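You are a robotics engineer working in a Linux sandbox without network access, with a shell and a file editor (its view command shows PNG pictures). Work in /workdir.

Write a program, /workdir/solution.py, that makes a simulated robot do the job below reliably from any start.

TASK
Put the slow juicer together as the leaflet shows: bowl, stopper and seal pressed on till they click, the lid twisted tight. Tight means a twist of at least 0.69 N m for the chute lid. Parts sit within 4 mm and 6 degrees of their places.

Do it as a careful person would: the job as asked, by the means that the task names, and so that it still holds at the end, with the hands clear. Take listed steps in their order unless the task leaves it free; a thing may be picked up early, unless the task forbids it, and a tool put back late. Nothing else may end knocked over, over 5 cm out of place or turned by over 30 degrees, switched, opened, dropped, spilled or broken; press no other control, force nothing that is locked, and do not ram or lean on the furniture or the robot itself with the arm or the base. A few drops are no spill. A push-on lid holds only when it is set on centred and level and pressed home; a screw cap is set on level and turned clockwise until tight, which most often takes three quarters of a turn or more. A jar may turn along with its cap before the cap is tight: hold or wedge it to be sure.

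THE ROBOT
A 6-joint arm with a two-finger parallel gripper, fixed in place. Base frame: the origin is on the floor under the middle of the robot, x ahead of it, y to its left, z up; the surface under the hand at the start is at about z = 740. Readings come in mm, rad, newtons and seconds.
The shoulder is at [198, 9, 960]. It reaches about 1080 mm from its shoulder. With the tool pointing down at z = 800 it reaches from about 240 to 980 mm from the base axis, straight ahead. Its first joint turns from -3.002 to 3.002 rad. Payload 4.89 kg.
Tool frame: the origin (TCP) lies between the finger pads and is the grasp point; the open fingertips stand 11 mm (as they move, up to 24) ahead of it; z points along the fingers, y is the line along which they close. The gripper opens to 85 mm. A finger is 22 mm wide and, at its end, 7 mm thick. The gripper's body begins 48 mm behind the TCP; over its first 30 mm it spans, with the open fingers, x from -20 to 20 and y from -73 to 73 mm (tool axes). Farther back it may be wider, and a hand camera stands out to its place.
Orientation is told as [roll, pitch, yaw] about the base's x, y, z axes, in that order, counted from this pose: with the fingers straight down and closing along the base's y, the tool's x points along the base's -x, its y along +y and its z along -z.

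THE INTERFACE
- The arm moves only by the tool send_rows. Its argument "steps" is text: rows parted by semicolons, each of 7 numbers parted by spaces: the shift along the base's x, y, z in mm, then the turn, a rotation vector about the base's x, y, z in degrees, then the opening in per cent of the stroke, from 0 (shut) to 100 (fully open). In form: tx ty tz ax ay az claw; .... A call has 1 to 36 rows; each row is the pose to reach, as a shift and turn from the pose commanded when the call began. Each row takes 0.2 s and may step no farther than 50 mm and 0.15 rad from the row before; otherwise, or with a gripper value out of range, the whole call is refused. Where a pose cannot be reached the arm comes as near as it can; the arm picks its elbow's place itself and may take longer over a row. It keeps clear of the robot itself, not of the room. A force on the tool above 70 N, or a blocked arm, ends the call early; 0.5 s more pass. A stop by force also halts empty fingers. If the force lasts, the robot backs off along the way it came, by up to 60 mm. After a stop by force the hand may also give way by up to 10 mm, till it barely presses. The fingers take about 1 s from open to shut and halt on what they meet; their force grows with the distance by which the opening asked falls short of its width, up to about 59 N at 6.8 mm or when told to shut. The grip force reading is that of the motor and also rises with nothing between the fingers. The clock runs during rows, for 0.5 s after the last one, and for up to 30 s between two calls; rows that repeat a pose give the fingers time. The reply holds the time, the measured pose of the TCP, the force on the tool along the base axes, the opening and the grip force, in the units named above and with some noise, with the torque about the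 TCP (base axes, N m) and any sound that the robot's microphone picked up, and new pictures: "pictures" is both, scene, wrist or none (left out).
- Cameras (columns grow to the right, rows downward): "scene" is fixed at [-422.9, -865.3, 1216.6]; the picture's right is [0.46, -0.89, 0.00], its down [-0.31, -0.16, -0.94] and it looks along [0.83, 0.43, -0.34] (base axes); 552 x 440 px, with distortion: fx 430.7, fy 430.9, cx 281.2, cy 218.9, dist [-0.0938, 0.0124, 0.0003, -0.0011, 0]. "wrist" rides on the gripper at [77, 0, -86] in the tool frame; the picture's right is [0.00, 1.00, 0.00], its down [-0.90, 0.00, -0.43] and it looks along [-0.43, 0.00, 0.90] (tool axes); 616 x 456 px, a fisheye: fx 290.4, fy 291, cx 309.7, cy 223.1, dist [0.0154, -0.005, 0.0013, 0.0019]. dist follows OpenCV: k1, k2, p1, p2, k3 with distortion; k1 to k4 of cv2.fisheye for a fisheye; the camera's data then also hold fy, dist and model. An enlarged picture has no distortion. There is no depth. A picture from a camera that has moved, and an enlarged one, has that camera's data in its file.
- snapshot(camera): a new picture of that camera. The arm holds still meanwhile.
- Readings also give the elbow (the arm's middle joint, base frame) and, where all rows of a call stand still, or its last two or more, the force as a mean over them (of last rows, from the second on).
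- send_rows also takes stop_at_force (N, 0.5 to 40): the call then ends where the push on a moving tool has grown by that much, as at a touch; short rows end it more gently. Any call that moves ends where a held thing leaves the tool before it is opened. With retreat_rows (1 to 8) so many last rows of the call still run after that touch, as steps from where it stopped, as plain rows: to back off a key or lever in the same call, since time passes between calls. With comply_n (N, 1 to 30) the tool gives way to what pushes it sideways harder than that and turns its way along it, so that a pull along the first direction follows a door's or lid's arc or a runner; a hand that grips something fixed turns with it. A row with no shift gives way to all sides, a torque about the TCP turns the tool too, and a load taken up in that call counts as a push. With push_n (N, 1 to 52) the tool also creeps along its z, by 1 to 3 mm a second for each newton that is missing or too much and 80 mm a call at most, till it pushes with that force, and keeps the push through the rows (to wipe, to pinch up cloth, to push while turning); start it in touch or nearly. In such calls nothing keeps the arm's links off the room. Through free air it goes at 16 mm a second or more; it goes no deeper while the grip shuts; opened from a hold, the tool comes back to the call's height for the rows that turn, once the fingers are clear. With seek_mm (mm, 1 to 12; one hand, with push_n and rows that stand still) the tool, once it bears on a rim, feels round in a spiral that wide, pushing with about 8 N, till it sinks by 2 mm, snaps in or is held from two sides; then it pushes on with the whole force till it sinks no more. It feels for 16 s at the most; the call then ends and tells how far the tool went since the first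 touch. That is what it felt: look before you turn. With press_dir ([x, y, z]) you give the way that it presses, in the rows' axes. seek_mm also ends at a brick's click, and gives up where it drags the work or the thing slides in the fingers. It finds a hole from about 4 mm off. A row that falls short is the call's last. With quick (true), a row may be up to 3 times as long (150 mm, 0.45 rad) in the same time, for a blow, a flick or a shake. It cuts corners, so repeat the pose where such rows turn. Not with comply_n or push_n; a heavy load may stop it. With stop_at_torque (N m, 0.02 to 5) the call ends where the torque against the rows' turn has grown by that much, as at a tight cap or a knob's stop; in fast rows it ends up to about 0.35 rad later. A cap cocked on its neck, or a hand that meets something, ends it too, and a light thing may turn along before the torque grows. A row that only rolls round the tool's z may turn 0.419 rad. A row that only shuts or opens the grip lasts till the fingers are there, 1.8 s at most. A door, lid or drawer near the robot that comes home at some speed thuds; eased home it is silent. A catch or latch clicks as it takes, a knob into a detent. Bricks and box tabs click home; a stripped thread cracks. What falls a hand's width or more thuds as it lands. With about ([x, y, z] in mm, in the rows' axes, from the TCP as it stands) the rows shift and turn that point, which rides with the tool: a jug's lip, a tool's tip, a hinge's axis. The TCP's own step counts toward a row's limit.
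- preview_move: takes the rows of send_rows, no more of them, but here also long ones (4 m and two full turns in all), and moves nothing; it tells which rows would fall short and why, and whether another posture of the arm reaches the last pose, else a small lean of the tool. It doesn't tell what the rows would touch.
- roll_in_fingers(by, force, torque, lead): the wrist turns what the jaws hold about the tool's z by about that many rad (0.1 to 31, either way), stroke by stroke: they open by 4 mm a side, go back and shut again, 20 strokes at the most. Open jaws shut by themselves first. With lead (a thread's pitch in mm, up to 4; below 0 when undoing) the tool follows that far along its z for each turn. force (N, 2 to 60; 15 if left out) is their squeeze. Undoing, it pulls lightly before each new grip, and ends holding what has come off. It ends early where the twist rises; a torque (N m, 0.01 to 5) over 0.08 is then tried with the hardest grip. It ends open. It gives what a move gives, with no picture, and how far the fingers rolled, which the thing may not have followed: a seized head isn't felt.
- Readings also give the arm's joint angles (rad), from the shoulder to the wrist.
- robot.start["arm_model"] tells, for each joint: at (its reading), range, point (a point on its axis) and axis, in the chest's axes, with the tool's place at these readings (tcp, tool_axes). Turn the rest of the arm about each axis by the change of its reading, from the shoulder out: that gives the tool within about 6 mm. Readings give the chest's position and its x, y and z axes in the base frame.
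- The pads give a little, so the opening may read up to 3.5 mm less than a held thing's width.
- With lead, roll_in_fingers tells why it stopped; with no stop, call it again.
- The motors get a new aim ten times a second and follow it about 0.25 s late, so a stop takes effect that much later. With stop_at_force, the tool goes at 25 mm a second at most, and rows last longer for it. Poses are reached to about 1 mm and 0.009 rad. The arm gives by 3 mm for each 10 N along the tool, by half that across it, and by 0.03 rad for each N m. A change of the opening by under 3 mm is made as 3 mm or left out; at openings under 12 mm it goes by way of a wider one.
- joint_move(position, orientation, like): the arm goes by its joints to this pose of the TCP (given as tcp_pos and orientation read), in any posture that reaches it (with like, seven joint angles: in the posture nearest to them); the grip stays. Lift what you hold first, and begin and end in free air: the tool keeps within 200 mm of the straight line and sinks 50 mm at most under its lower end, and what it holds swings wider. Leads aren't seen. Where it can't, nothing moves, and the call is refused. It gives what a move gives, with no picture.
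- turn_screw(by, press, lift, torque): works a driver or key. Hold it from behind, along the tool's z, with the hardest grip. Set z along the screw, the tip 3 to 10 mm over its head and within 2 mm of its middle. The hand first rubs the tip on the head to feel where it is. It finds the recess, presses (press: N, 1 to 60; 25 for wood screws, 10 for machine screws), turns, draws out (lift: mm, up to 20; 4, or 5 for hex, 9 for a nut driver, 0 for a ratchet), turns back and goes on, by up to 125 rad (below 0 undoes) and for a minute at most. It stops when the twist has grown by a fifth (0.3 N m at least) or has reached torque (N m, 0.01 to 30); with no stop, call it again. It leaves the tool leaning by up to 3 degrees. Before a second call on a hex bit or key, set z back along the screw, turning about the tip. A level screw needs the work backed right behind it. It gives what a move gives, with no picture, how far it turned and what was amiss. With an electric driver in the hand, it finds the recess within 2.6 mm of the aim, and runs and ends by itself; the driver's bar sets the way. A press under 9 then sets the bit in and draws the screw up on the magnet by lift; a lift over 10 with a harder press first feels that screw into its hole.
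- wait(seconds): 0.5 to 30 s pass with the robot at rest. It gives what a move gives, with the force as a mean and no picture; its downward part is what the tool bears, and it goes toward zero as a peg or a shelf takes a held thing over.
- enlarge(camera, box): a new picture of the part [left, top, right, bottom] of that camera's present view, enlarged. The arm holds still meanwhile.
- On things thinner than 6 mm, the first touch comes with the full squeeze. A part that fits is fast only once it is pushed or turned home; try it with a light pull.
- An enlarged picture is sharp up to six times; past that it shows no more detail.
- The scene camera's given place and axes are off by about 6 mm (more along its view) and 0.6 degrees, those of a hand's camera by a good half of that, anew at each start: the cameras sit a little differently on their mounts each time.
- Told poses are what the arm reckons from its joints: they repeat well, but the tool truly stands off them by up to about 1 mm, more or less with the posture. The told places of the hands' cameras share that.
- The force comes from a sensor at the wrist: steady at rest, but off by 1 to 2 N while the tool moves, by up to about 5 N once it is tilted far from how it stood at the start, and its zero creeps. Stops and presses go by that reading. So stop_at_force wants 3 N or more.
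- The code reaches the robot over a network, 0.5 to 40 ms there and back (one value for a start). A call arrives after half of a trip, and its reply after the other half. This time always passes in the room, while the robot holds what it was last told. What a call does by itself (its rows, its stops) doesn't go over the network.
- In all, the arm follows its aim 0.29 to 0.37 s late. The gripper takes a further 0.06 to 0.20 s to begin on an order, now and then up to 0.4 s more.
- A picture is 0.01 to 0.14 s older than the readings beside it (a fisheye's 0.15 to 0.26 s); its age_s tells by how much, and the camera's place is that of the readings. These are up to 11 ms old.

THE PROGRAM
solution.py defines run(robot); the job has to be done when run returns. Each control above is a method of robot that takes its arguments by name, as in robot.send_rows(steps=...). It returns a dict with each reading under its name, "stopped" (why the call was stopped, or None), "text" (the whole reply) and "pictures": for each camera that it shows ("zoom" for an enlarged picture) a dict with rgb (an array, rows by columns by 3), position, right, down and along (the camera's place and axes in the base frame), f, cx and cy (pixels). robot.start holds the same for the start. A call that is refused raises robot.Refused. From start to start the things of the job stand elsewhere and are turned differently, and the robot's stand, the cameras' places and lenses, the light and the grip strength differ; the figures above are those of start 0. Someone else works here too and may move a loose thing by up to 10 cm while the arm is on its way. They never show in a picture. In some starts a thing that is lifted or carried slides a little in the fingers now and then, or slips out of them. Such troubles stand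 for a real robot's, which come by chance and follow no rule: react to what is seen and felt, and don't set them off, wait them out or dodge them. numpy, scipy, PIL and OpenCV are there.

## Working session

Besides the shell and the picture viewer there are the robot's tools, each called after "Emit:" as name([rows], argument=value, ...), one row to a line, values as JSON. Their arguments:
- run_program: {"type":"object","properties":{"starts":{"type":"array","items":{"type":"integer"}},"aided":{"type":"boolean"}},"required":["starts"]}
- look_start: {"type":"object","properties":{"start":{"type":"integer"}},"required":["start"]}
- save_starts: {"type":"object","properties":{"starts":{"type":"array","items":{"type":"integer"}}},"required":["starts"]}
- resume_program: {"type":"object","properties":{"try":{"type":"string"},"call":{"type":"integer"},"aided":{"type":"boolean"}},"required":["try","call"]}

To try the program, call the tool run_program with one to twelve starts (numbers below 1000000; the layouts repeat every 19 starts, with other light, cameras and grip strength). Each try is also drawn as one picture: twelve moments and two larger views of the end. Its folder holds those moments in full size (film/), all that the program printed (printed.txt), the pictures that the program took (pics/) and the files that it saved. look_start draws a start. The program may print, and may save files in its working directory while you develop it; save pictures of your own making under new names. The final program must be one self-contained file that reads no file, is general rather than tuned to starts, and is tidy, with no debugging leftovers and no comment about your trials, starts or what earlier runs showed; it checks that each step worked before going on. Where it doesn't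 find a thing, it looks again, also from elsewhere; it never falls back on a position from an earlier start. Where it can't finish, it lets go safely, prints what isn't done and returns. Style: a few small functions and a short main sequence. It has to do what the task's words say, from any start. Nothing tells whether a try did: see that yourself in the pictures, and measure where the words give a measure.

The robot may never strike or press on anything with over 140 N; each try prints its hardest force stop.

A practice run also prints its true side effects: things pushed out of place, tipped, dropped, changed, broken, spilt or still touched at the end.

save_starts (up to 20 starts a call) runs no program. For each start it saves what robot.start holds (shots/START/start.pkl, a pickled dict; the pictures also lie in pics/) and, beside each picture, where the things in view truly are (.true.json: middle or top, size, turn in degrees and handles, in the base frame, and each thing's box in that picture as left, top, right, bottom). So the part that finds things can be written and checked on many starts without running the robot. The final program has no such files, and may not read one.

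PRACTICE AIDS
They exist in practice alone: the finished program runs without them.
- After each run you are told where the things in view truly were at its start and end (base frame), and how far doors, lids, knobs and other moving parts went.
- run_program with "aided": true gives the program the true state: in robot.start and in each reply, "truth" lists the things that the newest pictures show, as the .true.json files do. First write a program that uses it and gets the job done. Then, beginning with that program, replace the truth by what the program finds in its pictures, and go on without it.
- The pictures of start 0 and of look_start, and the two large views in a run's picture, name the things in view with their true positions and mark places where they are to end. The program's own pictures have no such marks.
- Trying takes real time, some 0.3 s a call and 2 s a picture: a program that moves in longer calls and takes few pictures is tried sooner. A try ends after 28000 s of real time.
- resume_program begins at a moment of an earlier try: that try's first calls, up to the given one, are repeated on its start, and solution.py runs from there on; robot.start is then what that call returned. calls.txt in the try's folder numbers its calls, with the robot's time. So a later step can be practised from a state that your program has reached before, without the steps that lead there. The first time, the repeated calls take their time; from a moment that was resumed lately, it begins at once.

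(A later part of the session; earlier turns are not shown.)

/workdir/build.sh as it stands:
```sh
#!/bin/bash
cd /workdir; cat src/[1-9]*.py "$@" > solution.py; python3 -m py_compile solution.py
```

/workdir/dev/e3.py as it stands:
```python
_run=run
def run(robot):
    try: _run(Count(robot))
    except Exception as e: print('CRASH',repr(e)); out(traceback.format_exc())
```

```bash
cd /workdir && cat src/4_parts.py src/5_plan.py
```

```text
# ----------------------------------------------------------- finding the parts

# Where the fingers take a part: the height over its foot, the width that they close on, the radius
# of the wall that they pinch (0 if they take it across), and how much narrower they are told to go.
Hold = namedtuple("Hold", "height width wall squeeze", defaults=(0, 8))


@dataclass
class Part:
    """Where a part belongs on the motor, and how it is handled."""
    seat: tuple         # x and z of its foot in the motor's frame
    sink: float         # how far it goes down from first entering to its seat
    hold: Hold          # for putting it in; the height is that of the fingertips
    turning: list       # holds for turning it over
    key: float = 0      # it fits only at multiples of this turn
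    press: tuple = ()   # height of a face to press on, and the fingers' opening for it
    play: float = 0     # how much too high it may stay until it is pressed or twisted home
    stop: float = -6    # the height over its seat to which it is lowered, unless it touches before


CUP_HOLDS = Hold(44, 67, 0, 5), [Hold(40, 66.6, 0, 5), Hold(64, 3, 32.2)]
PARTS = {
    "cup": Part((-100.9, 9.2), 5, *CUP_HOLDS),
    "beaker": Part((100.9, 9.2), 5, *CUP_HOLDS),
    "sieve": Part((100.9, 65), 14, Hold(15.5, 69.8, 0, 5), [Hold(20, 69.6, 0, 5), Hold(15, 69.6, 0, 5), Hold(25, 3, 33.3)]),
    "bowl": Part((0, 115.1), 48, Hold(26, 3, 54.4), [Hold(42, 3, 54.4), Hold(1, 42, 35, 12)], key=360, press=(6, 43), play=1),
    "stopper": Part((84.7, 126.6), 14, Hold(16, 21.8), [Hold(16.8, 21.8)], press=(28, 0), play=3),
    "seal": Part((0, 121.8), 42, Hold(4.2, 25.9, 0, 10), [Hold(1.5, 47.7, 0, 16), Hold(9, 25.9, 0, 10)],
                 press=(3, 32), play=34),
    "frame": Part((0, 122), 46, Hold(48.5, 5, 48.8), [Hold(56, 5, 48.8), Hold(3, 7.8, 47.5)]),
    "basket": Part((0, 122), 60, Hold(62, 3, 43.05), [Hold(12, 73), Hold(67, 3, 43.05)], press=(73, 79)),
    "auger": Part((0, 136), 58, Hold(46, 13.8), [Hold(20, 53, 0, 15), Hold(53, 13.8)], key=180),
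    "lid": Part((0, 158), 36, Hold(68, 44), [Hold(66, 44), Hold(85, 44), Hold(6, 3.4, 58.5)], play=3, stop=4.5),
    "hopper": Part((0, 242.8), 12, Hold(35.5, 3, 44.1), [Hold(7, 52), Hold(46.5, 3, 44.1)]),
    "pusher": Part((0, 208.8), 50, Hold(75, 27.6), [Hold(36, 35.4), Hold(83, 27.6)]),
}
SURE = 0.4      # the rating from which a fit counts

# Corners, in the motor's frame, of its mat, of the leaflet and of what lies beyond the table's edges.
BACKDROP = [grid([-143, 143], [-60, 60], [8]),
            np.vstack([grid([-100, 310], [243], [0]), grid([-100, 310], [386], [268])]),
            grid([-700, 700], [-700, -245], [0]), grid([-800, -402], [-300, 600], [0])]


def before(name):
    """The parts that go in ahead of this one."""
    return list(PARTS)[:list(PARTS).index(name)]


def seat_of(room, name):
    x, z = PARTS[name].seat
    return room.motor @ shift(x, 0, z)


def middle(name, pose):
    return carry(pose, SHAPES[name].height / 2 * Z)


def peaks(view, shape, rest, half, count, wood):
    """The likeliest level shifts of this resting pose, by the picture's edges and colours."""
    step = float(np.clip(half / 30, 1.5, 3))
    offsets = grid(span(half, step), span(half, step))
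    scores = view.likeness(shape, slid(rest, offsets), step / 2, wood)
    for _ in range(count):
        best = offsets[scores.argmax()]
        scores[norm(offsets - best, axis=1) < 12] = -1
        yield slid(rest, best[None])[0]


def best_spin(views, shape, pose, half):
    """The pose turned about its own axis till the edges that tell its turn fit best."""
    keys = shape.rims[len(shape.round.rims):]

    def support(view, pose):
        eye = carry(inv(pose), view.pose[:3, 3])
        seen = keys[view.shows(carry(pose, keys[:, :3])) & shape.shows(keys[:, :3], eye)]
        return view.agreement(seen, pose[None], 0.6)[0] * len(seen)
    turns = span(half, 1.25 if half < 90 else 70 / shape.radius) if len(keys) else [0]
    return max((pose @ turn(a * Z) for a in turns), key=lambda pose: sum(support(view, pose) for view in views))


def on_the_level(views, shape, pose):
    """Fits a resting part closely, leaving its height and tilt as they are."""
    return refine(views, shape, pose, [4, 4, 0, 0, 0, 2], shift(*pose[:3, 3]))


def pin_down(view, shape, pose, spin):
    """Fits a resting part that is known to within a few mm."""
    pose = best_of(view, shape.round, slid(pose, grid(span(4, 0.8), span(4, 0.8))), 0.5)
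    if abs(pose[2, 2]) < 0.9:
        pose = best_turned(view, shape.round, pose, span(12, 3), grid(span(6, 1), span(6, 1)), 0.7)
    return on_the_level([view], shape, best_spin([view], shape, pose, spin))


def sightings(view, name, rests, half, wood, spin=180):
    """Rated poses of the part round these resting poses, two for each way to rest, the best first."""
    shape, found = SHAPES[name], []
    for _, alike in itertools.groupby(rests, lambda rest: round(tilt_of(rest))):
        rough = [pose for rest in alike for pose in peaks(view, shape.round, rest, half, 1 if half < 30 else 4, wood)]
        rough.sort(key=lambda pose: -view.rating(shape.round, pose, wood))
        found += [pin_down(view, shape, pose, spin) for pose in rough[:2]]
    return sorted(((view.rating(shape, pose, wood), pose) for pose in found), key=lambda s: -s[0])


def taken(room, name, pose):
    """Whether another part is known to stand at this spot of the table."""
    return any(norm(middle(name, pose) - middle(other, at)) < 0.8 * SHAPES[other].radius
               for other, at in room.parts.items() if other != name and on_table(other, at))


def on_table(name, pose):
    return carry(pose, SHAPES[name].hull)[:, 2].min() < TABLE + 4


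def table_spots(room):
    return [room.motor @ shift(x, y) for x, y in
            ((260, -140), (260, 130), (0, 170), (-260, 160), (-260, -140), (0, -170))]


def survey(hand, room):
    """Looks over the table round the motor and notes where the parts stand."""
    views, found = [], []
    for spot in table_spots(room):
        with suppress(Mishap):
            views.append((hand.look(carry(spot, 30 * Z), 200, 430), spot))
    if not views:
        raise Mishap("the table cannot be seen")
    room.wood = np.median([view.tone[::9, ::9] ** 2 + 2 for view, _ in views], axis=(0, 1, 2))
    for name, (view, spot) in itertools.product(PARTS, views):
        rest = spot @ SHAPES[name].rests()[-1 if name == "stopper" else 0]
        found += [(rating, name, pose) for rating, pose in sightings(view, name, [rest], 230, room.wood)]
    for rating, name, pose in sorted(found, key=lambda s: -s[0]):
        if rating > SURE and name not in room.parts and not taken(room, name, pose):
            room.parts[name] = pose
            log("survey", name, rating, middle(name, pose))


def all_rests(name, spot):
    """Every way in which the part can rest on the table at this spot."""
    return [shift(*spot[:2], TABLE) @ turn(yaw * Z) @ rest for rest in SHAPES[name].rests()
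            for yaw in (np.arange(0, 360, 15) if abs(rest[2, 2]) < 0.9 else [0])]


def two_views(hand, room, name, spot):
    """Slanted pictures from two sides of a spot where the part may be."""
    radius, views = SHAPES[name].radius, [None]
    for aside in (0, 80):
        yaw = heading(-hand.pose[:3, 0]) + np.copysign(aside, arm_posture(hand.pose[None])[1][0])
        views.append(hand.look(spot, 65 + radius, 170 + radius, yaw, -17, views[-1]))
        views[-1].screens = room.screens(name, spot)
    return views[1:]


def can_lie(room, name, pose):
    """Whether the part could lie like this: on something, and not sunk into anything."""
    points = carry(pose, SHAPES[name].hull)
    speared = tilt_of(pose) > 60 and SHAPES[name].inside(carry(inv(pose) @ room.motor, 150 * Z))
    return (points[:, 2].min() > TABLE - 3.5 and abs(room.gap(points, [name]).min()) < 10.5
            and not speared and not taken(room, name, pose))


def freely(views, shape, pose, reaches=(2.2, 1.5, 0.9, 0.6)):
    """Fits a part closely in all its freedoms."""
    return refine(views, shape, pose, [2, 2, 2, 2, 2, 1], pose @ shift(z=shape.height / 2), reaches)


def seat_fits(views, room, name, spot):
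    """Poses of the part at its seat or on the way down to it."""
    shape, seat = SHAPES[name], seat_of(room, name)
    if norm(spot - middle(name, seat)) < 30:
        for height in np.arange(0, PARTS[name].sink, 4):
            yield freely(views, shape, raised(seat, height))


def table_fits(views, room, name, spot):
    """Poses of the part resting on the table near this spot, or propped up a little."""
    for view in views if spot[2] < TABLE + 50 else ():
        for _, pose in sightings(view, name, all_rests(name, spot), 60, room.wood)[:4]:
            yield on_the_level(views, SHAPES[name], pose)
            yield freely(views, SHAPES[name], pose, (4, 3, 2, 1.2, 0.8, 0.6))


def tumbled_fits(views, room, name, spot):
    """Poses of the part at any height and angle near this spot."""
    shape = SHAPES[name]

    def best(centre, turns, offsets, blur):
        found = []
        for turned in turns:
            poses = slid(centre @ turned @ shift(z=-shape.height / 2), offsets)
            scores = np.min([view.likeness(shape.round, poses, blur, room.wood) for view in views], axis=0)
            scores[poses[:, 2, 3] + (shape.round.hull @ poses[0, 2, :3]).min() < TABLE - 6] = -1
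            found.append((scores.max(), poses[scores.argmax()]))
        return [pose for _, pose in sorted(found, key=lambda s: -s[0])]
    slightly = [turn([*tilt, 0]) for tilt in grid(span(8, 4), span(8, 4))]
    for tilt in range(0, 181, 15):
        yaws = np.linspace(0, 360, 1 + int(23 * np.sin(np.radians(tilt))), endpoint=False)
        for pose in best(shift(*spot), [turn(yaw * Z) @ turn(tilt * Y) for yaw in yaws], grid(*[span(48, 6)] * 3), 2.5)[:2]:
            pose = best(pose @ shift(z=shape.height / 2), slightly, grid(*[span(6, 1.5)] * 3), 1)[0]
            yield freely(views, shape, best_spin(views, shape, freely(views, shape.round, pose), 180))


def look_for(hand, room, name, spot):
    """The rating and pose of the part's best fit near this spot, however it lies."""
    views, found = two_views(hand, room, name, spot), [(0, None)]
    room.parts.pop(name, None)
    for search, enough in (seat_fits, 0.45), (table_fits, 0.53), (tumbled_fits, 0):
        for pose in search(views, room, name, spot):
            if search is seat_fits or can_lie(room, name, pose):
                rating = np.mean([view.rating(SHAPES[name], pose, room.wood) for view in views])
                found.append((rating + 0.04 * is_resting(name, pose), pose))
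        rating, pose = max(found, key=lambda s: s[0])
        if rating > enough:
            break
    if rating > 0: log("look", name, search.__name__, np.sort([s[0] for s in found[1:]])[::-1][:3], carry(inv(room.motor), middle(name, pose)), tilt_of(pose), view=views[0], fit=(name, pose)); log("look#", view=views[1], fit=(name, pose))
    return rating, pose


def is_resting(name, pose):
    """Whether this is exactly one of the part's poses at rest on the table."""
    return any(np.allclose((raised(rest, TABLE) - pose)[2, 2:], 0, atol=0.01) for rest in SHAPES[name].rests())


def suspects(view, room, name, spot):
    """Rated spots of a wide view where something unknown looks like the part."""
    for corners in BACKDROP:
        view.explain(carry(room.motor, corners))
    for other, pose in {"body": room.motor, **room.parts}.items():
        if other != name:
            view.explain(carry(pose, SHAPES[other].hull))
    return [(rating, middle(name, pose)) for rating, pose in sightings(view, name, all_rests(name, spot), 180, room.wood)
            if can_lie(room, name, pose)][:2]


def likely_spots(hand, room, name):
    """Where the part was last seen, then what looks like it all over the table, then the juicer."""
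    seat, level = middle(name, seat_of(room, name)), TABLE + SHAPES[name].height / 2
    last, faint = [np.r_[middle(name, room.parts[name])[:2], level]] if name in room.parts else [], []
    yield from [seat for spot in last if norm((spot - seat)[:2]) < 70]
    yield from [spot for spot in last if norm((spot - room.motor[:3, 3])[:2]) > 70]
    for spot in last + [pose[:3, 3] for pose in table_spots(room)]:
        with suppress(Mishap):
            view = hand.look(np.r_[spot[:2], TABLE + 30], 200, 400)
            for rating, seen in suspects(view, room, name, spot):
                log("wide", name, rating, carry(inv(room.motor), seen), view=view)
                faint.append((rating, seen))
                if rating > 0.8 * SURE:
                    yield seen
    yield seat
    yield from [seen for _, seen in sorted(faint, key=lambda s: -s[0])[:6]]
    yield from carry(room.motor, np.array([[0, 0, 150], [100, 0, 60], [-100, 0, 60]]))
    yield from carry(room.motor, grid([-160, -80, 0, 80, 160], [-75, 75], [level - TABLE]))


def locate(hand, room, name):
    """Looks for the part until it is found; a doubtful fit gets a second look."""
    for spot in likely_spots(hand, room, name):
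        with suppress(Mishap):
            rating, pose = look_for(hand, room, name, spot)
            if 0.75 * SURE < rating <= SURE:
                rating, pose = look_for(hand, room, name, middle(name, pose))
            if rating > SURE:
                room.parts[name] = pose
                return
    raise Mishap(f"the {name} is not found")


# ------------------------------------------------------------ planning grasps

PAD = 4.0           # the point of the pads that bears on a part lies this far behind the fingertips
APPROACH = 70       # from this far the fingers come straight at a part
TOO_AWKWARD = 130


def tool_at(point, yaw, lean, width):
    """The tool's pose with its pads on this point."""
    return backed(shift(*point) @ turn(yaw * Z) @ turn(lean * Y) @ DOWN, tip_reach(width) - PAD)


def open_for(width):
    return min(STROKE, width + 26)


def let_go_for(width):
    return min(STROKE, width + 14)


def turning_opening(room, name, hold):
    """The opening for taking a part to turn it; narrower where it lies on or in something."""
    return min(STROKE, hold.width + (18 if is_resting(name, room.parts[name]) else 11))


def spins(step):
    return np.array([turn(angle * Z) for angle in np.arange(0, 360, step)])


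def awkwardness(room, name, tools, width, back=APPROACH):
    """A cost for tool poses with little space round them or with the last joint near its end."""
    balls = hand_balls(width)
    spaces = np.min([room.spaces(backed(tools, share * back), balls, [name]) for share in (0, 0.3, 1)], axis=0)
    fingers, rest = spaces[:, :FINGER_BALLS].min(axis=1), spaces[:, FINGER_BALLS:].min(axis=1)
    roll = np.abs(arm_posture(tools)[1])
    failed = sum(norm((tools - tool) * [40, 40, 40, 1], axis=(1, 2)) < 20 for tool in room.failed_grasps)
    return (roll / 40 + np.maximum(0, roll - 140) / 2 + np.maximum(0, 8 - fingers) + 40 * np.maximum(0, -fingers)
            + np.maximum(0, 22 - rest) + 10 * np.maximum(0, 5 - rest) + 30 * failed)


def picking_costs(room, name, tools, hold, opening):
    """The awkwardness of taking a part, and more where the fingers would shut on something else as well."""
    fingers = hand_balls(hold.width)[:FINGER_BALLS]
    swept = np.vstack([fingers + out * np.sign(fingers) * [0, 1, 0, 0] for out in (-4, 3)])
    shut = room.spaces(tools, swept, [name])[:, :len(swept)].min(axis=1)
    return awkwardness(room, name, tools, opening) + 40 * np.maximum(0, -1 - shut)


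def plan_fitting(room, name):
    """The cost, grasp (in the part's frame) and pose at the seat that leave most room to put a part in."""
    part, hold = PARTS[name], PARTS[name].hold
    choices = grid(np.arange(0, 360, 15), np.arange(0, -41, -8), (1, -1) if hold.wall else (0,))
    leans = np.radians(choices[:, 1])
    heights = hold.height + PAD * np.cos(leans) - 11 * np.sin(leans)
    grasps = np.array([turn(spin * Z) @ tool_at([0, side * hold.wall, height], 0, lean, hold.width)
                       for (spin, lean, side), height in zip(choices, heights)])
    costs = picking_costs(room, name, room.parts[name] @ grasps, hold, open_for(hold.width)) - 0.8 * choices[:, 1]
    if name == "bowl":
        costs += 40 * np.sin(np.radians(choices[:, 0])) ** 4
    seats, plans = seat_of(room, name) @ spins(part.key or 15), []
    for i in np.argsort(costs)[:max(24, 288 // len(seats))]:
        tools, width = seats @ grasps[i], let_go_for(hold.width)
        there = np.maximum(awkwardness(room, name, tools, width),
                           awkwardness(room, name, raised(tools, part.sink + 20), width, 0))
        plans.append((costs[i] + there.min(), grasps[i], seats[there.argmin()]))
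    return min(plans, key=lambda plan: plan[0])


def next_poses(name, pose):
    """Poses, with costs, to which one regrasp can turn the part: at rest, or on edge to topple further."""
    shape, tilt = SHAPES[name], tilt_of(pose)
    rests = [rest for rest in shape.rests() if tilt - 115 < tilt_of(rest) < max(1, tilt - 30)]
    found = [(rest, 30 * (tilt_of(rest) > 1)) for rest in rests]
    for by, lift in itertools.product((100, 112), (0, 14)):
        if tilt - by > 8 and shape.falls_on(tilt - by):
            found.append((raised(shape.on_edge(tilt - by), lift), 45 + lift))
    return found


def fits_round(name, hold, grasp):
    """Whether the open fingers pass the part on their way in, and shut on nothing but the hold."""
    def clear(width, back):
        balls = hand_balls(width)
        return (SHAPES[name].distance(carry(backed(grasp, back), balls[:, :3])) - balls[:, 3]).min()
    return all(clear(let_go_for(hold.width), back) > 0 for back in (0, 8, 16)) and clear(hold.width, 0) > -2.6


def turning_grasps(name, before, after):
    """Holds and grasps with which a part can be taken in one pose and set down in the other."""
    on_level = is_resting(name, before)
    for hold, side, split in itertools.product(PARTS[name].turning, (0, 180), span(45, 9)):
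        slant = split - (tilt_of(before) + tilt_of(after)) / 2
        leans = np.radians([tilt_of(pose) + slant for pose in (before, after)])
        heights = np.array([carry(pose, hold.height * Z)[2] - TABLE for pose in (before, after)])
        for flank, aside in itertools.product({hold.wall, -hold.wall}, [0] if on_level else [0, -7, 7]):
            deepest = min(12, *(heights - 1 - 11 * np.abs(np.sin(leans)) + aside * np.sin(leans)) / np.cos(leans))
            for depth in np.arange(deepest, 2, -4) if np.abs(leans).max() < 1.3 else ():
                grasp = shift(0, flank, hold.height) @ turn(slant * Y) @ shift(-aside) @ turn(side * Z) @ DOWN
                grasp = backed(grasp, tip_reach(hold.width) - depth)
                if fits_round(name, hold, grasp):
                    yield hold, grasp, 15 * (hold != PARTS[name].turning[0]) + abs(split) / 4 + (12 - depth) / 2 + abs(aside)
                    if on_level:
                        break


def landings(room, name, rest, near, least=0):
    """The resting pose at a few open spots of the table near this point, in all turns, with costs."""
    local = grid(span(300, 20), np.arange(-170, 171, 20), [0])
    spots = carry(room.motor, local)
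    space = np.min([room.gap(spots + z * Z, [name], floor=False) for z in (16, 50)], axis=0) - SHAPES[name].radius
    reach = np.abs(norm((spots - SHOULDER)[:, :2], axis=1) - 620)
    distance = norm((spots - near)[:, :2], axis=1)
    distance_on = norm((spots - seat_of(room, name)[:3, 3])[:, :2], axis=1)
    costs = (distance / 6 + distance_on / 12 + np.maximum(0, 70 - space) / 1.5 + 5 * np.maximum(0, 15 - space)
             + np.maximum(0, reach - 110) / 5 + np.maximum(0, -90 - local[:, 1]) / 3)
    costs[(np.hypot(local[:, 0], local[:, 1]) < 70) | (distance < least)] = np.inf
    chosen = []
    for _ in range(6):
        chosen.append((spots[costs.argmin()], costs.min()))
        costs[norm(spots - chosen[-1][0], axis=1) < 70] = np.inf
    return (np.vstack([shift(*spot) @ spins(20) @ rest for spot, _ in chosen]),
            np.repeat([cost for _, cost in chosen], len(spins(20))))


def onward_costs(room, name, poses, rest):
    """For poses in which a part may be set down, how awkward it is to take it from there and turn it on."""
    costs = [np.full(len(poses), 80)]
    if tilt_of(rest) < 20 or not is_resting(name, poses[0]):
        return 0
    for then, _ in next_poses(name, rest):
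        later = poses @ inv(rest) @ then
        for hold, grasp, cost in turning_grasps(name, poses[0], later[0]):
            here, there = (awkwardness(room, name, at @ grasp, let_go_for(hold.width) + 4) for at in (poses, later))
            costs.append(cost + here + there.min())
    return np.min(costs, axis=0)


def plan_moving(room, name):
    """The cost, hold, grasp and end pose to bring a part nearer to upright, or else into the open."""
    start, plans = room.parts[name], []
    turns = turn(heading(-start[2, :2]) * Z) @ spins(10)
    same = min(SHAPES[name].rests(), key=lambda rest: abs(tilt_of(rest) - tilt_of(start)))
    options = next_poses(name, start) if tilt_of(same) > 1 else []
    for rest, detour in [*options, (same, 110)]:
        ends, end_costs = landings(room, name, rest, middle(name, start), 40 * (rest is same))
        end_costs += detour + onward_costs(room, name, ends, rest)
        for hold, grasp, cost in turning_grasps(name, start, ends[0]):
            picks = start @ turns @ grasp
            here = (picking_costs(room, name, picks, hold, turning_opening(room, name, hold)) + cost
                    - 5 * picks[:, 2, 0] + 60 * picks[:, 2, 1] ** 2)
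            if name == "bowl":
                here += 150 * (np.abs(picks[:, :3, 1] @ start[:3, 0]) > 0.75)
            if here.min() < TOO_AWKWARD:
                there = awkwardness(room, name, ends @ grasp, let_go_for(hold.width))
                swing = 1.5 * norm(picks[:, None, :3, 1] - (ends @ grasp)[:, :3, 1], axis=2) ** 2
                total = here[:, None] + there + swing + end_costs
                i, j = np.unravel_index(total.argmin(), total.shape)
                plans.append((total[i, j], max(here[i], there[j]), hold, turns[i] @ grasp, ends[j] @ inv(turns[i])))
    if not plans:
        return np.inf, None, None, None
    _, cost, hold, grasp, end = min(plans, key=lambda plan: plan[0])
    return cost, hold, grasp, raised(end, max(0, TABLE - carry(end, SHAPES[name].hull)[:, 2].min()))
```

```bash
cd /workdir && cat src/6_job.py
```

```text
# ------------------------------------------------------------ taking and placing

def see_again(hand, room, name, half):
    """Fits the part afresh from where the hand is; tells whether it is still there."""
    pose = room.parts[name]
    points = carry(pose, SHAPES[name].hull)
    view = hand.picture(np.vstack([points + half * way for way in (X, -X, Y, -Y)]))
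    view.screens = room.screens(name, pose[:3, 3])
    rating, seen = sightings(view, name, [pose], half, room.wood, spin=2 * half)[0]
    log("see", name, rating, seen[:3, 3] - pose[:3, 3], norm(turn_of(seen @ inv(pose))), view=view, fit=(name, seen))
    if rating > 0.7 * SURE and norm(turn_of(seen @ inv(pose))) < half:
        room.parts[name] = seen
        return True
    close = view.rating(SHAPES[name], seen) > 0.15 and norm(middle(name, seen) - middle(name, pose)) < 3
    return close or not on_table(name, pose)


def view_of_load(hand, room):
    points = carry(hand.pose @ hand.load.pose, SHAPES[hand.load.name].hull)
    view = hand.picture(np.vstack([points + 8 * way for way in (X, -X, Y, -Y, -Z)]))
    view.screens = room.screens(hand.load.name, points.mean(axis=0))
    return view


def held_fit(view, shape, expected):
    """The best fit, in the tool's frame, of a part that may have slid or swung between the pads."""
    tool, width = view.hand
    pads, slack = tool @ shift(z=tip_reach(width) - 2 * PAD), [1, 1, 1, 0.7, 1, 0.5]
    slides = np.array([shift(x, 0, z) @ turn(a * Y) for x, z, a in grid(span(9, 1.5), span(15, 1.5), span(18, 2))])
    fits = [tool @ expected]
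    for rough in fits[0], best_of(view, shape, pads @ slides @ inv(pads) @ fits[0], 0.8):
        pose = best_spin([view], shape, refine([view], shape, rough, slack, pads, (2.5, 1.5)), 25)
        fits.append(refine([view], shape, pose, slack, pads, (1.2, 0.8, 0.6)))
    ratings = np.array([view.rating(shape, fit) for fit in fits])
    log("held", ratings)
    return inv(tool) @ fits[np.argmax(ratings - [0, 0.03, 0.08])]


def held_rating(view, shape, fit):
    return view.rating(shape, view.hand[0] @ fit)


def note_grip(hand, room, hold):
    """Measures the part that was just gripped and still rests; a soft one is squashed by the grip."""
    load, shape, soft = hand.load, SHAPES[hand.load.name], hand.load.name == "seal"
    load.view = view = view_of_load(hand, room)
    tool = view.hand[0]
    expected = tool @ np.diag([1, min(1, hand.width / hold.width) if soft else 1, 1, 1]) @ load.pose
    level = refine([view], shape, expected, [2, 2, 0, 0.1, 0.1, 0.5], reaches=(2.5, 1.5, 0.9, 0.6))
    load.pose = inv(tool) @ level @ inv(expected) @ tool @ load.pose
    load.fit = held_fit(view, shape, inv(tool) @ level)
    rating = held_rating(view, shape, load.fit)
    log("gripped", load.name, rating, level[:3, 3] - expected[:3, 3], (tool @ load.fit)[:3, 3] - level[:3, 3], hand.width, hand.reply["finger_force"], view=view, fit=(load.name, tool @ load.fit))
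    if rating < 0.1 or not (0.6 if soft else 0.85) * hold.width - 3.5 < hand.width < hold.width + 6:
        hand.let_go()
        hand.fingers(open_for(hold.width))
        raise Mishap(f"the fingers have missed the {load.name}")


def gauge(hand, room):
    """Measures whether the part has slid in the fingers: then its new fit does not suit the picture before."""
    load, shape = hand.load, SHAPES[hand.load.name]
    view = view_of_load(hand, room)
    fit = held_fit(view, shape, load.fit)
    old, new = held_rating(load.view, shape, load.fit), held_rating(load.view, shape, fit)
    now = held_rating(view, shape, fit)
    pose = fit @ inv(load.fit) @ load.pose
    log("gauge", load.name, old, new, now, pose[:3, 3] - load.pose[:3, 3], turn_of(pose @ inv(load.pose)), hand.width, view=view, fit=(load.name, view.hand[0] @ fit))
    if now < 0.35 * old:
        raise Mishap(f"the {load.name} has shifted in the fingers")
    if new < old - 0.03:
        load.pose, load.view = pose, view
    load.fit = fit


def lift_clear(hand, room):
    """Lifts the held part straight up till it is free of what stands round it."""
    heights = np.arange(25, 95, 5)
    spaces = room.spaces(np.array([raised(hand.pose, h) for h in heights]), hand.balls(), leeway=7).min(axis=1)
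    hand.rise(heights[np.minimum(spaces, 14).argmax()])


def take(hand, room, name, hold, grasp, opening):
    """Grips the part, after two last looks on the way in, and lifts it."""
    hand.opening = opening
    room.failed_grasps.append(room.parts[name] @ grasp)
    hand.travel(backed(room.parts[name] @ grasp, APPROACH))
    if not see_again(hand, room, name, 14):
        raise Mishap(f"the {name} is not where it was")
    hand.settle(backed(room.parts[name] @ grasp, APPROACH))
    if not hand.glide(backed(hand.pose, -APPROACH), 6, stop_at_force=6):
        short = (inv(hand.pose) @ room.parts[name] @ grasp)[2, 3]
        if short > 4:
            raise Mishap(f"the fingers met something at the {name}")
        grasp = backed(grasp, max(0, short) + 1)
    if not see_again(hand, room, name, 5):
        raise Mishap(f"the {name} is not between the fingers")
    hand.settle(room.parts[name] @ grasp)
    hand.fingers(hold.width - hold.squeeze)
    source = room.parts.pop(name)
    hand.load = Load(name, inv(hand.pose) @ source, hand.width, source)
    note_grip(hand, room, hold)
    lift_clear(hand, room)
    gauge(hand, room)
    room.failed_grasps.pop()


def release(hand):
    """Opens the fingers where the part now rests and draws them off."""
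    width = hand.load.width
    hand.let_go()
    hand.fingers(let_go_for(width))
    hand.glide(backed(hand.pose, APPROACH), 15)


def height_over(hand, target):
    return (hand.pose @ hand.load.pose)[2, 3] - target[2, 3]


def touch_down(hand, target, height, stop):
    """Lowers the held part from this height over its target down to `stop`, or till it touches."""
    hand.settle(raised(target @ inv(hand.load.pose), height), hand.load.pose[:3, 3])
    hand.rise(stop - height_over(hand, target), 4, stop_at_force=5)
    log("lowered", carry(inv(target), (hand.pose @ hand.load.pose)[:3, 3]), hand.reply["contact_force"], bool(hand.reply["stopped"]))


def lower(hand, room, target, sink, stop, aside=np.zeros(3)):
    """Carries the held part over its target, measures it in the fingers and lowers it."""
    hand.travel(shift(*aside) @ raised(target @ inv(hand.load.pose), sink + 15))
    gauge(hand, room)
    touch_down(hand, target, sink + 6, stop)


def work_in(hand, room, seat):
    """Gets a part that has come to rest above its seat all the way down: by feel, then from above again."""
    part = PARTS[hand.load.name]

    def is_in():
        return -4 < height_over(hand, seat) < 3 + part.play
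    for tries in range(4):
        if is_in():
            return
        if tries % 2:
            hand.rise(part.sink + 15 - height_over(hand, seat))
            gauge(hand, room)
            touch_down(hand, seat, part.sink + 6, part.stop)
        else:
            hand.follow([hand.pose] * 3, push_n=9, seek_mm=3, press_dir=[0, 0, -1])
            with suppress(Mishap):
                gauge(hand, room)
            log("felt", carry(inv(seat), (hand.pose @ hand.load.pose)[:3, 3]), hand.reply["contact_force"], hand.reply["ft_torque"])
    if not is_in():
        raise Mishap(f"the {hand.load.name} does not go in")


def prod(hand, room, name):
    """Pushes a part that the fingers cannot get round toward the open, with their closed tips at its top."""
    points = carry(room.parts[name], SHAPES[name].hull)
    top = points[points[:, 2] > points[:, 2].max() - 3].mean(axis=0)
    in_juicer = norm((top - room.motor[:3, 3])[:2]) < 60
    goal = room.motor if in_juicer else landings(room, name, shift(), top, 60)[0][0]
    way = unit((goal[:3, 3] - top) * [1, 1, 0])
    choices = grid(span(180, 15), [0, -15, -30, -45], [2, 4, 7, 10])
    tools = np.array([tool_at(top - 18 * way + (PAD - depth) * Z, yaw, lean, 0) for yaw, lean, depth in choices])
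    costs = np.max([awkwardness(room, name, shift(*step * way) @ tools, 0) for step in (0, 10, 20)], axis=0)
    costs -= choices[:, 1] / 2 + 2 * choices[:, 2]
    log("prod", name, costs.min(), choices[costs.argmin()], carry(inv(room.motor), top), carry(inv(room.motor), goal[:3, 3]))
    if costs.min() > TOO_AWKWARD:
        raise Mishap(f"there is no room to take the {name}")
    hand.fingers(0)
    hand.travel(backed(tools[costs.argmin()], 50))
    hand.glide(tools[costs.argmin()], 4, stop_at_force=4)
    if not hand.glide(shift(*(30 + SHAPES[name].radius) * way) @ hand.pose, 4, stop_at_force=8):
        hand.glide(shift(*25 * way + 22 * Z) @ hand.pose, 3, stop_at_force=12)
    log("prodded", carry(inv(room.motor), carry(hand.pose, 23.6 * Z)), hand.reply["stopped"])
    hand.glide(backed(hand.pose, 50), 10)


def move_over(hand, room, name, helping=False):
    """Turns a part toward upright or sets it in the open; if it is hemmed in, moves its neighbour or prods it."""
    cost, hold, grasp, end = plan_moving(room, name)
    log("turning", name, cost, hold and list(hold), *([station(room.parts[name] @ grasp)[3:], station(end @ grasp)[3:], tilt_of(room.parts[name]), tilt_of(end), middle(name, end) - middle(name, room.parts[name])] if hold else []))
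    gaps = {other: SHAPES[other].distance(carry(inv(pose) @ room.parts[name], SHAPES[name].hull)).min()
            for other, pose in room.parts.items() if other != name and on_table(other, pose)}
    if cost < TOO_AWKWARD:
        take(hand, room, name, hold, grasp, turning_opening(room, name, hold))
        lower(hand, room, end, 4, -6)
        release(hand)
    elif helping or min(gaps.values(), default=99) > 60:
        prod(hand, room, name)
    else:
        neighbour = min(gaps, key=gaps.get)
        locate(hand, room, neighbour)
        move_over(hand, room, neighbour, helping=True)
    locate(hand, room, name)


def put_in(hand, room, name):
    """Stands the part up if need be, carries it to its seat and lets go of it there."""
    part = PARTS[name]
    for _ in range(6):
        cost, grasp, seat = plan_fitting(room, name) if tilt_of(room.parts[name]) < 30 else (np.inf, None, None)
        if cost < TOO_AWKWARD:
            log("plan", name, cost, station(room.parts[name] @ grasp)[3:], station(seat @ grasp)[3:])
            take(hand, room, name, part.hold, grasp, open_for(part.hold.width))
            lower(hand, room, seat, part.sink, part.stop, -14 * (name == "cup") * room.motor[:3, 0])
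            work_in(hand, room, seat)
            return release(hand)
        move_over(hand, room, name)
    raise Mishap(f"the {name} does not stand up")


def recover(hand, room):
    """After a mishap: sets down on the table what is still held, and draws the hand back."""
    for _ in range(4):
        with suppress(Mishap, hand.robot.Refused):
            if not hand.load:
                hand.glide(backed(hand.pose, 45), 6, stop_at_force=10)
                return hand.fingers(let_go_for(hand.width))
            name, grasp, rest = hand.load.name, inv(hand.load.pose), hand.load.source.copy()
            rest[:3, 3] -= [*middle(name, rest)[:2], carry(rest, SHAPES[name].hull)[:, 2].min()]
            ends, costs = landings(room, name, rest, hand.load.source[:3, 3])
            end = ends[(costs + awkwardness(room, name, ends @ grasp, let_go_for(hand.width))).argmin()]
            lift_clear(hand, room)
            hand.travel(raised(end @ grasp, 40))
            hand.rise(-55, 5, stop_at_force=5)
            return release(hand)
    if hand.load:
        hand.rise(TABLE - hand.pose[2, 3], 5, stop_at_force=5)
        release(hand)


# ------------------------------------------------------------------ fastening

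PUSH_ON = {"bowl", "stopper", "seal"}
PRESS_AFTER = {"bowl": ["bowl"], "stopper": ["bowl", "stopper"], "seal": ["seal", "stopper"],
               "auger": ["basket", "stopper"], "pusher": ["stopper"]}      # where to press after a pop
HARDEST_PUSH = 50   # N
TIGHT = 1.0         # N m; the lid is turned till it takes this twist, well over the 0.69 asked


def press(hand, room, name):
    """Presses on the part with the fingertips, harder and harder, till a click is heard."""
    height, opening = PARTS[name].press
    face, yaws = carry(seat_of(room, name), (height + PAD) * Z), span(180, 15)
    tools = np.array([tool_at(face, heading(-hand.pose[:3, 0]) + yaw, 0, opening) for yaw in yaws])
    tool = tools[(awkwardness(room, name, tools, opening) + np.abs(yaws) / 30).argmin()]
    hand.fingers(opening)
    hand.travel(raised(tool, 60))
    hand.settle(raised(tool, 60))
    snaps, zero = hand.snaps, hand.reply["contact_force"][2]
    hand.rise(-65, 5, stop_at_force=5)
    for _ in range(25):
        if hand.snaps > snaps or hand.reply["contact_force"][2] - zero > HARDEST_PUSH:
            break
        hand.follow([raised(hand.pose, -2)] * 3)
        log("push", hand.pose[2, 3] - tool[2, 3], hand.reply["contact_force"], hand.reply["ft_torque"], hand.width, hand.reply["finger_force"])
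    hand.rise(80)


def click_missing(hand, name):
    """Whether fewer clicks stand than there are push-on parts up to this one; a pop takes a click back."""
    return hand.snaps - hand.pops < len(PUSH_ON & {*before(name), name})


def click_home(hand, room, name):
    """Once this part is in, presses till every push-on part so far has clicked."""
    if name not in PRESS_AFTER:
        return
    for face in 3 * (PRESS_AFTER[name] if hand.pops else [name]):
        if click_missing(hand, name):
            press(hand, room, face)
    if click_missing(hand, name):
        raise Mishap("a click is missing")


def twist_tight(hand, room):
    """Grips the lid's chute, the fingertips bearing on its top, and turns it clockwise to its stop."""
    width = PARTS["lid"].hold.width
    top = carry(seat_of(room, "lid"), (47.5 + PAD) * Z)
    tools = np.array([tool_at(top, yaw, 0, width) for yaw in span(180, 10)])
    strokes = [awkwardness(room, "lid", tools @ turn(a * Z), let_go_for(width)) for a in (0, 75, 150)]
    tool = tools[(np.sum(strokes, axis=0) + 1000 * (arm_posture(tools)[1] > 0)).argmin()]
    hand.opening = let_go_for(width)
    hand.travel(raised(tool, 65))
    hand.settle(raised(tool, 65))
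    if not hand.rise(-60, 6, stop_at_force=6):
        raise Mishap("the fingers met something at the lid")
    hand.settle(raised(tool, 1))
    zero, twist, turned, push = hand.reply["ft_torque"][2], 0, 0, 5
    try:
        hand.fingers(0)
        while twist < TIGHT and turned < 150:
            step = np.clip((0.7 - twist) / 0.045, 1.5, 12)
            hand.follow([hand.pose @ turn(step * share * Z) for share in (0.4, 0.8, 1, 1)], push_n=push)
            twist, turned = hand.reply["ft_torque"][2] - zero, turned + step
            push = 25 if twist > 0.25 else push
            log("twist", turned, twist, hand.pose[:3, 3] - tool[:3, 3], hand.reply["contact_force"], hand.width)
        hand.follow([hand.pose @ turn(-1.5 * Z)] * 3, push_n=2)
    finally:
        hand.fingers(let_go_for(width))
    hand.rise(65)
    if twist < TIGHT:
        raise Mishap("the lid does not come tight")


# ------------------------------------------------------------------- the job

LOOSE = ("cup", "beaker", "sieve", "hopper", "pusher")      # looked at once more at the end
RESTS_ON = {"sieve": "beaker", "pusher": "hopper"}


def sits(room, name, play=0.0):
    """Whether the part was last seen at its seat, or at most `play` above it."""
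    off, key = inv(seat_of(room, name)) @ room.parts[name], PARTS[name].key
    spin = abs(wrap(heading(off[:3, 0]) * 360 / key)) * key / 360 if key else 0
    return (norm(off[:2, 3]) < 3.2 + play / 8 and -3 < off[2, 3] < 3 + play
            and max(tilt_of(off), spin) < 4.5 + play / 2)


def check(hand, room, name, play=0.0):
    """Looks at the part's seat and fails unless the part sits there."""
    locate(hand, room, name)
    if not sits(room, name, play):
        raise Mishap(f"the {name} does not sit in its place")


def fetch(hand, room, name):
    """Brings a part nearer if the arm would have to lie low over the juicer when the part's turn comes."""
    later = copy.copy(room)
    later.parts = {**room.parts, **{other: seat_of(room, other) for other in before(name)}}
    if norm((room.parts[name][:3, 3] - SHOULDER)[:2]) > 800 and plan_fitting(later, name)[0] > 30:
        move_over(hand, room, name)


def install(hand, room, name):
    """Puts one part in and makes it fast."""
    play = PARTS[name].play
    if not sits(room, name, play):
        if name in RESTS_ON:
            review(hand, room, RESTS_ON[name])
        elif before(name) and on_table(name, room.parts[name]):
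            click_home(hand, room, before(name)[-1])
        put_in(hand, room, name)
        check(hand, room, name, play)
    click_home(hand, room, name)
    if name == "lid":
        if click_missing(hand, name):
            move_over(hand, room, name)
            raise Mishap("a part under the lid has come loose")
        twist_tight(hand, room)
    if play:
        check(hand, room, name)


def persist(step, hand, room, name):
    """Does a step with a part; after a mishap it looks for the part afresh and tries again."""
    for tries in range(10):
        if tries or name not in room.parts:
            locate(hand, room, name)
        try:
            return step(hand, room, name)
        except (Mishap, hand.robot.Refused) as mishap:
            print(f"{name}: {mishap}")
            save(hand, room, "mishap")
            recover(hand, room)
    raise Mishap(f"the {name} could not be put in")


def review(hand, room, name):
    """Looks whether a loose part still sits in its place, and puts it back if not."""
    locate(hand, room, name)
    persist(install, hand, room, name)


def run(robot):
    room = Room()
    hand = Hand(robot, room)
    undone = list(PARTS)
    try:
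        find_juicer(hand, room)
        survey(hand, room)
        save(hand, room, "survey")
        for name in PARTS:
            with suppress(Mishap):
                persist(fetch, hand, room, name)
        for name in PARTS:
            persist(install, hand, room, name)
            undone.remove(name)
            save(hand, room, name)
        for name in LOOSE:
            undone = [name]
            review(hand, room, name)
        print("The juicer is put together.")
    except (Mishap, robot.Refused) as mishap:
        print(f"Stopped, as {mishap}. Not done: {', '.join(undone)}.")
    recover(hand, room)
```

```bash
cd /workdir; ./build.sh dev/log.py dev/e3.py && cat dev/lg.sh
```

```text
#!/bin/bash
# usage: lg.sh 058_0 PATTERN [n]
grep -v -E "held|look#|survey |checkp|motor|push |twist " /workdir/runs/${1/_/_start}/log.txt | awk -v p="$2" '$0~p{f=1} f' | head -${3:-20} | sed 's/, /,/g; s/  */ /g' | cut -c1-190
```

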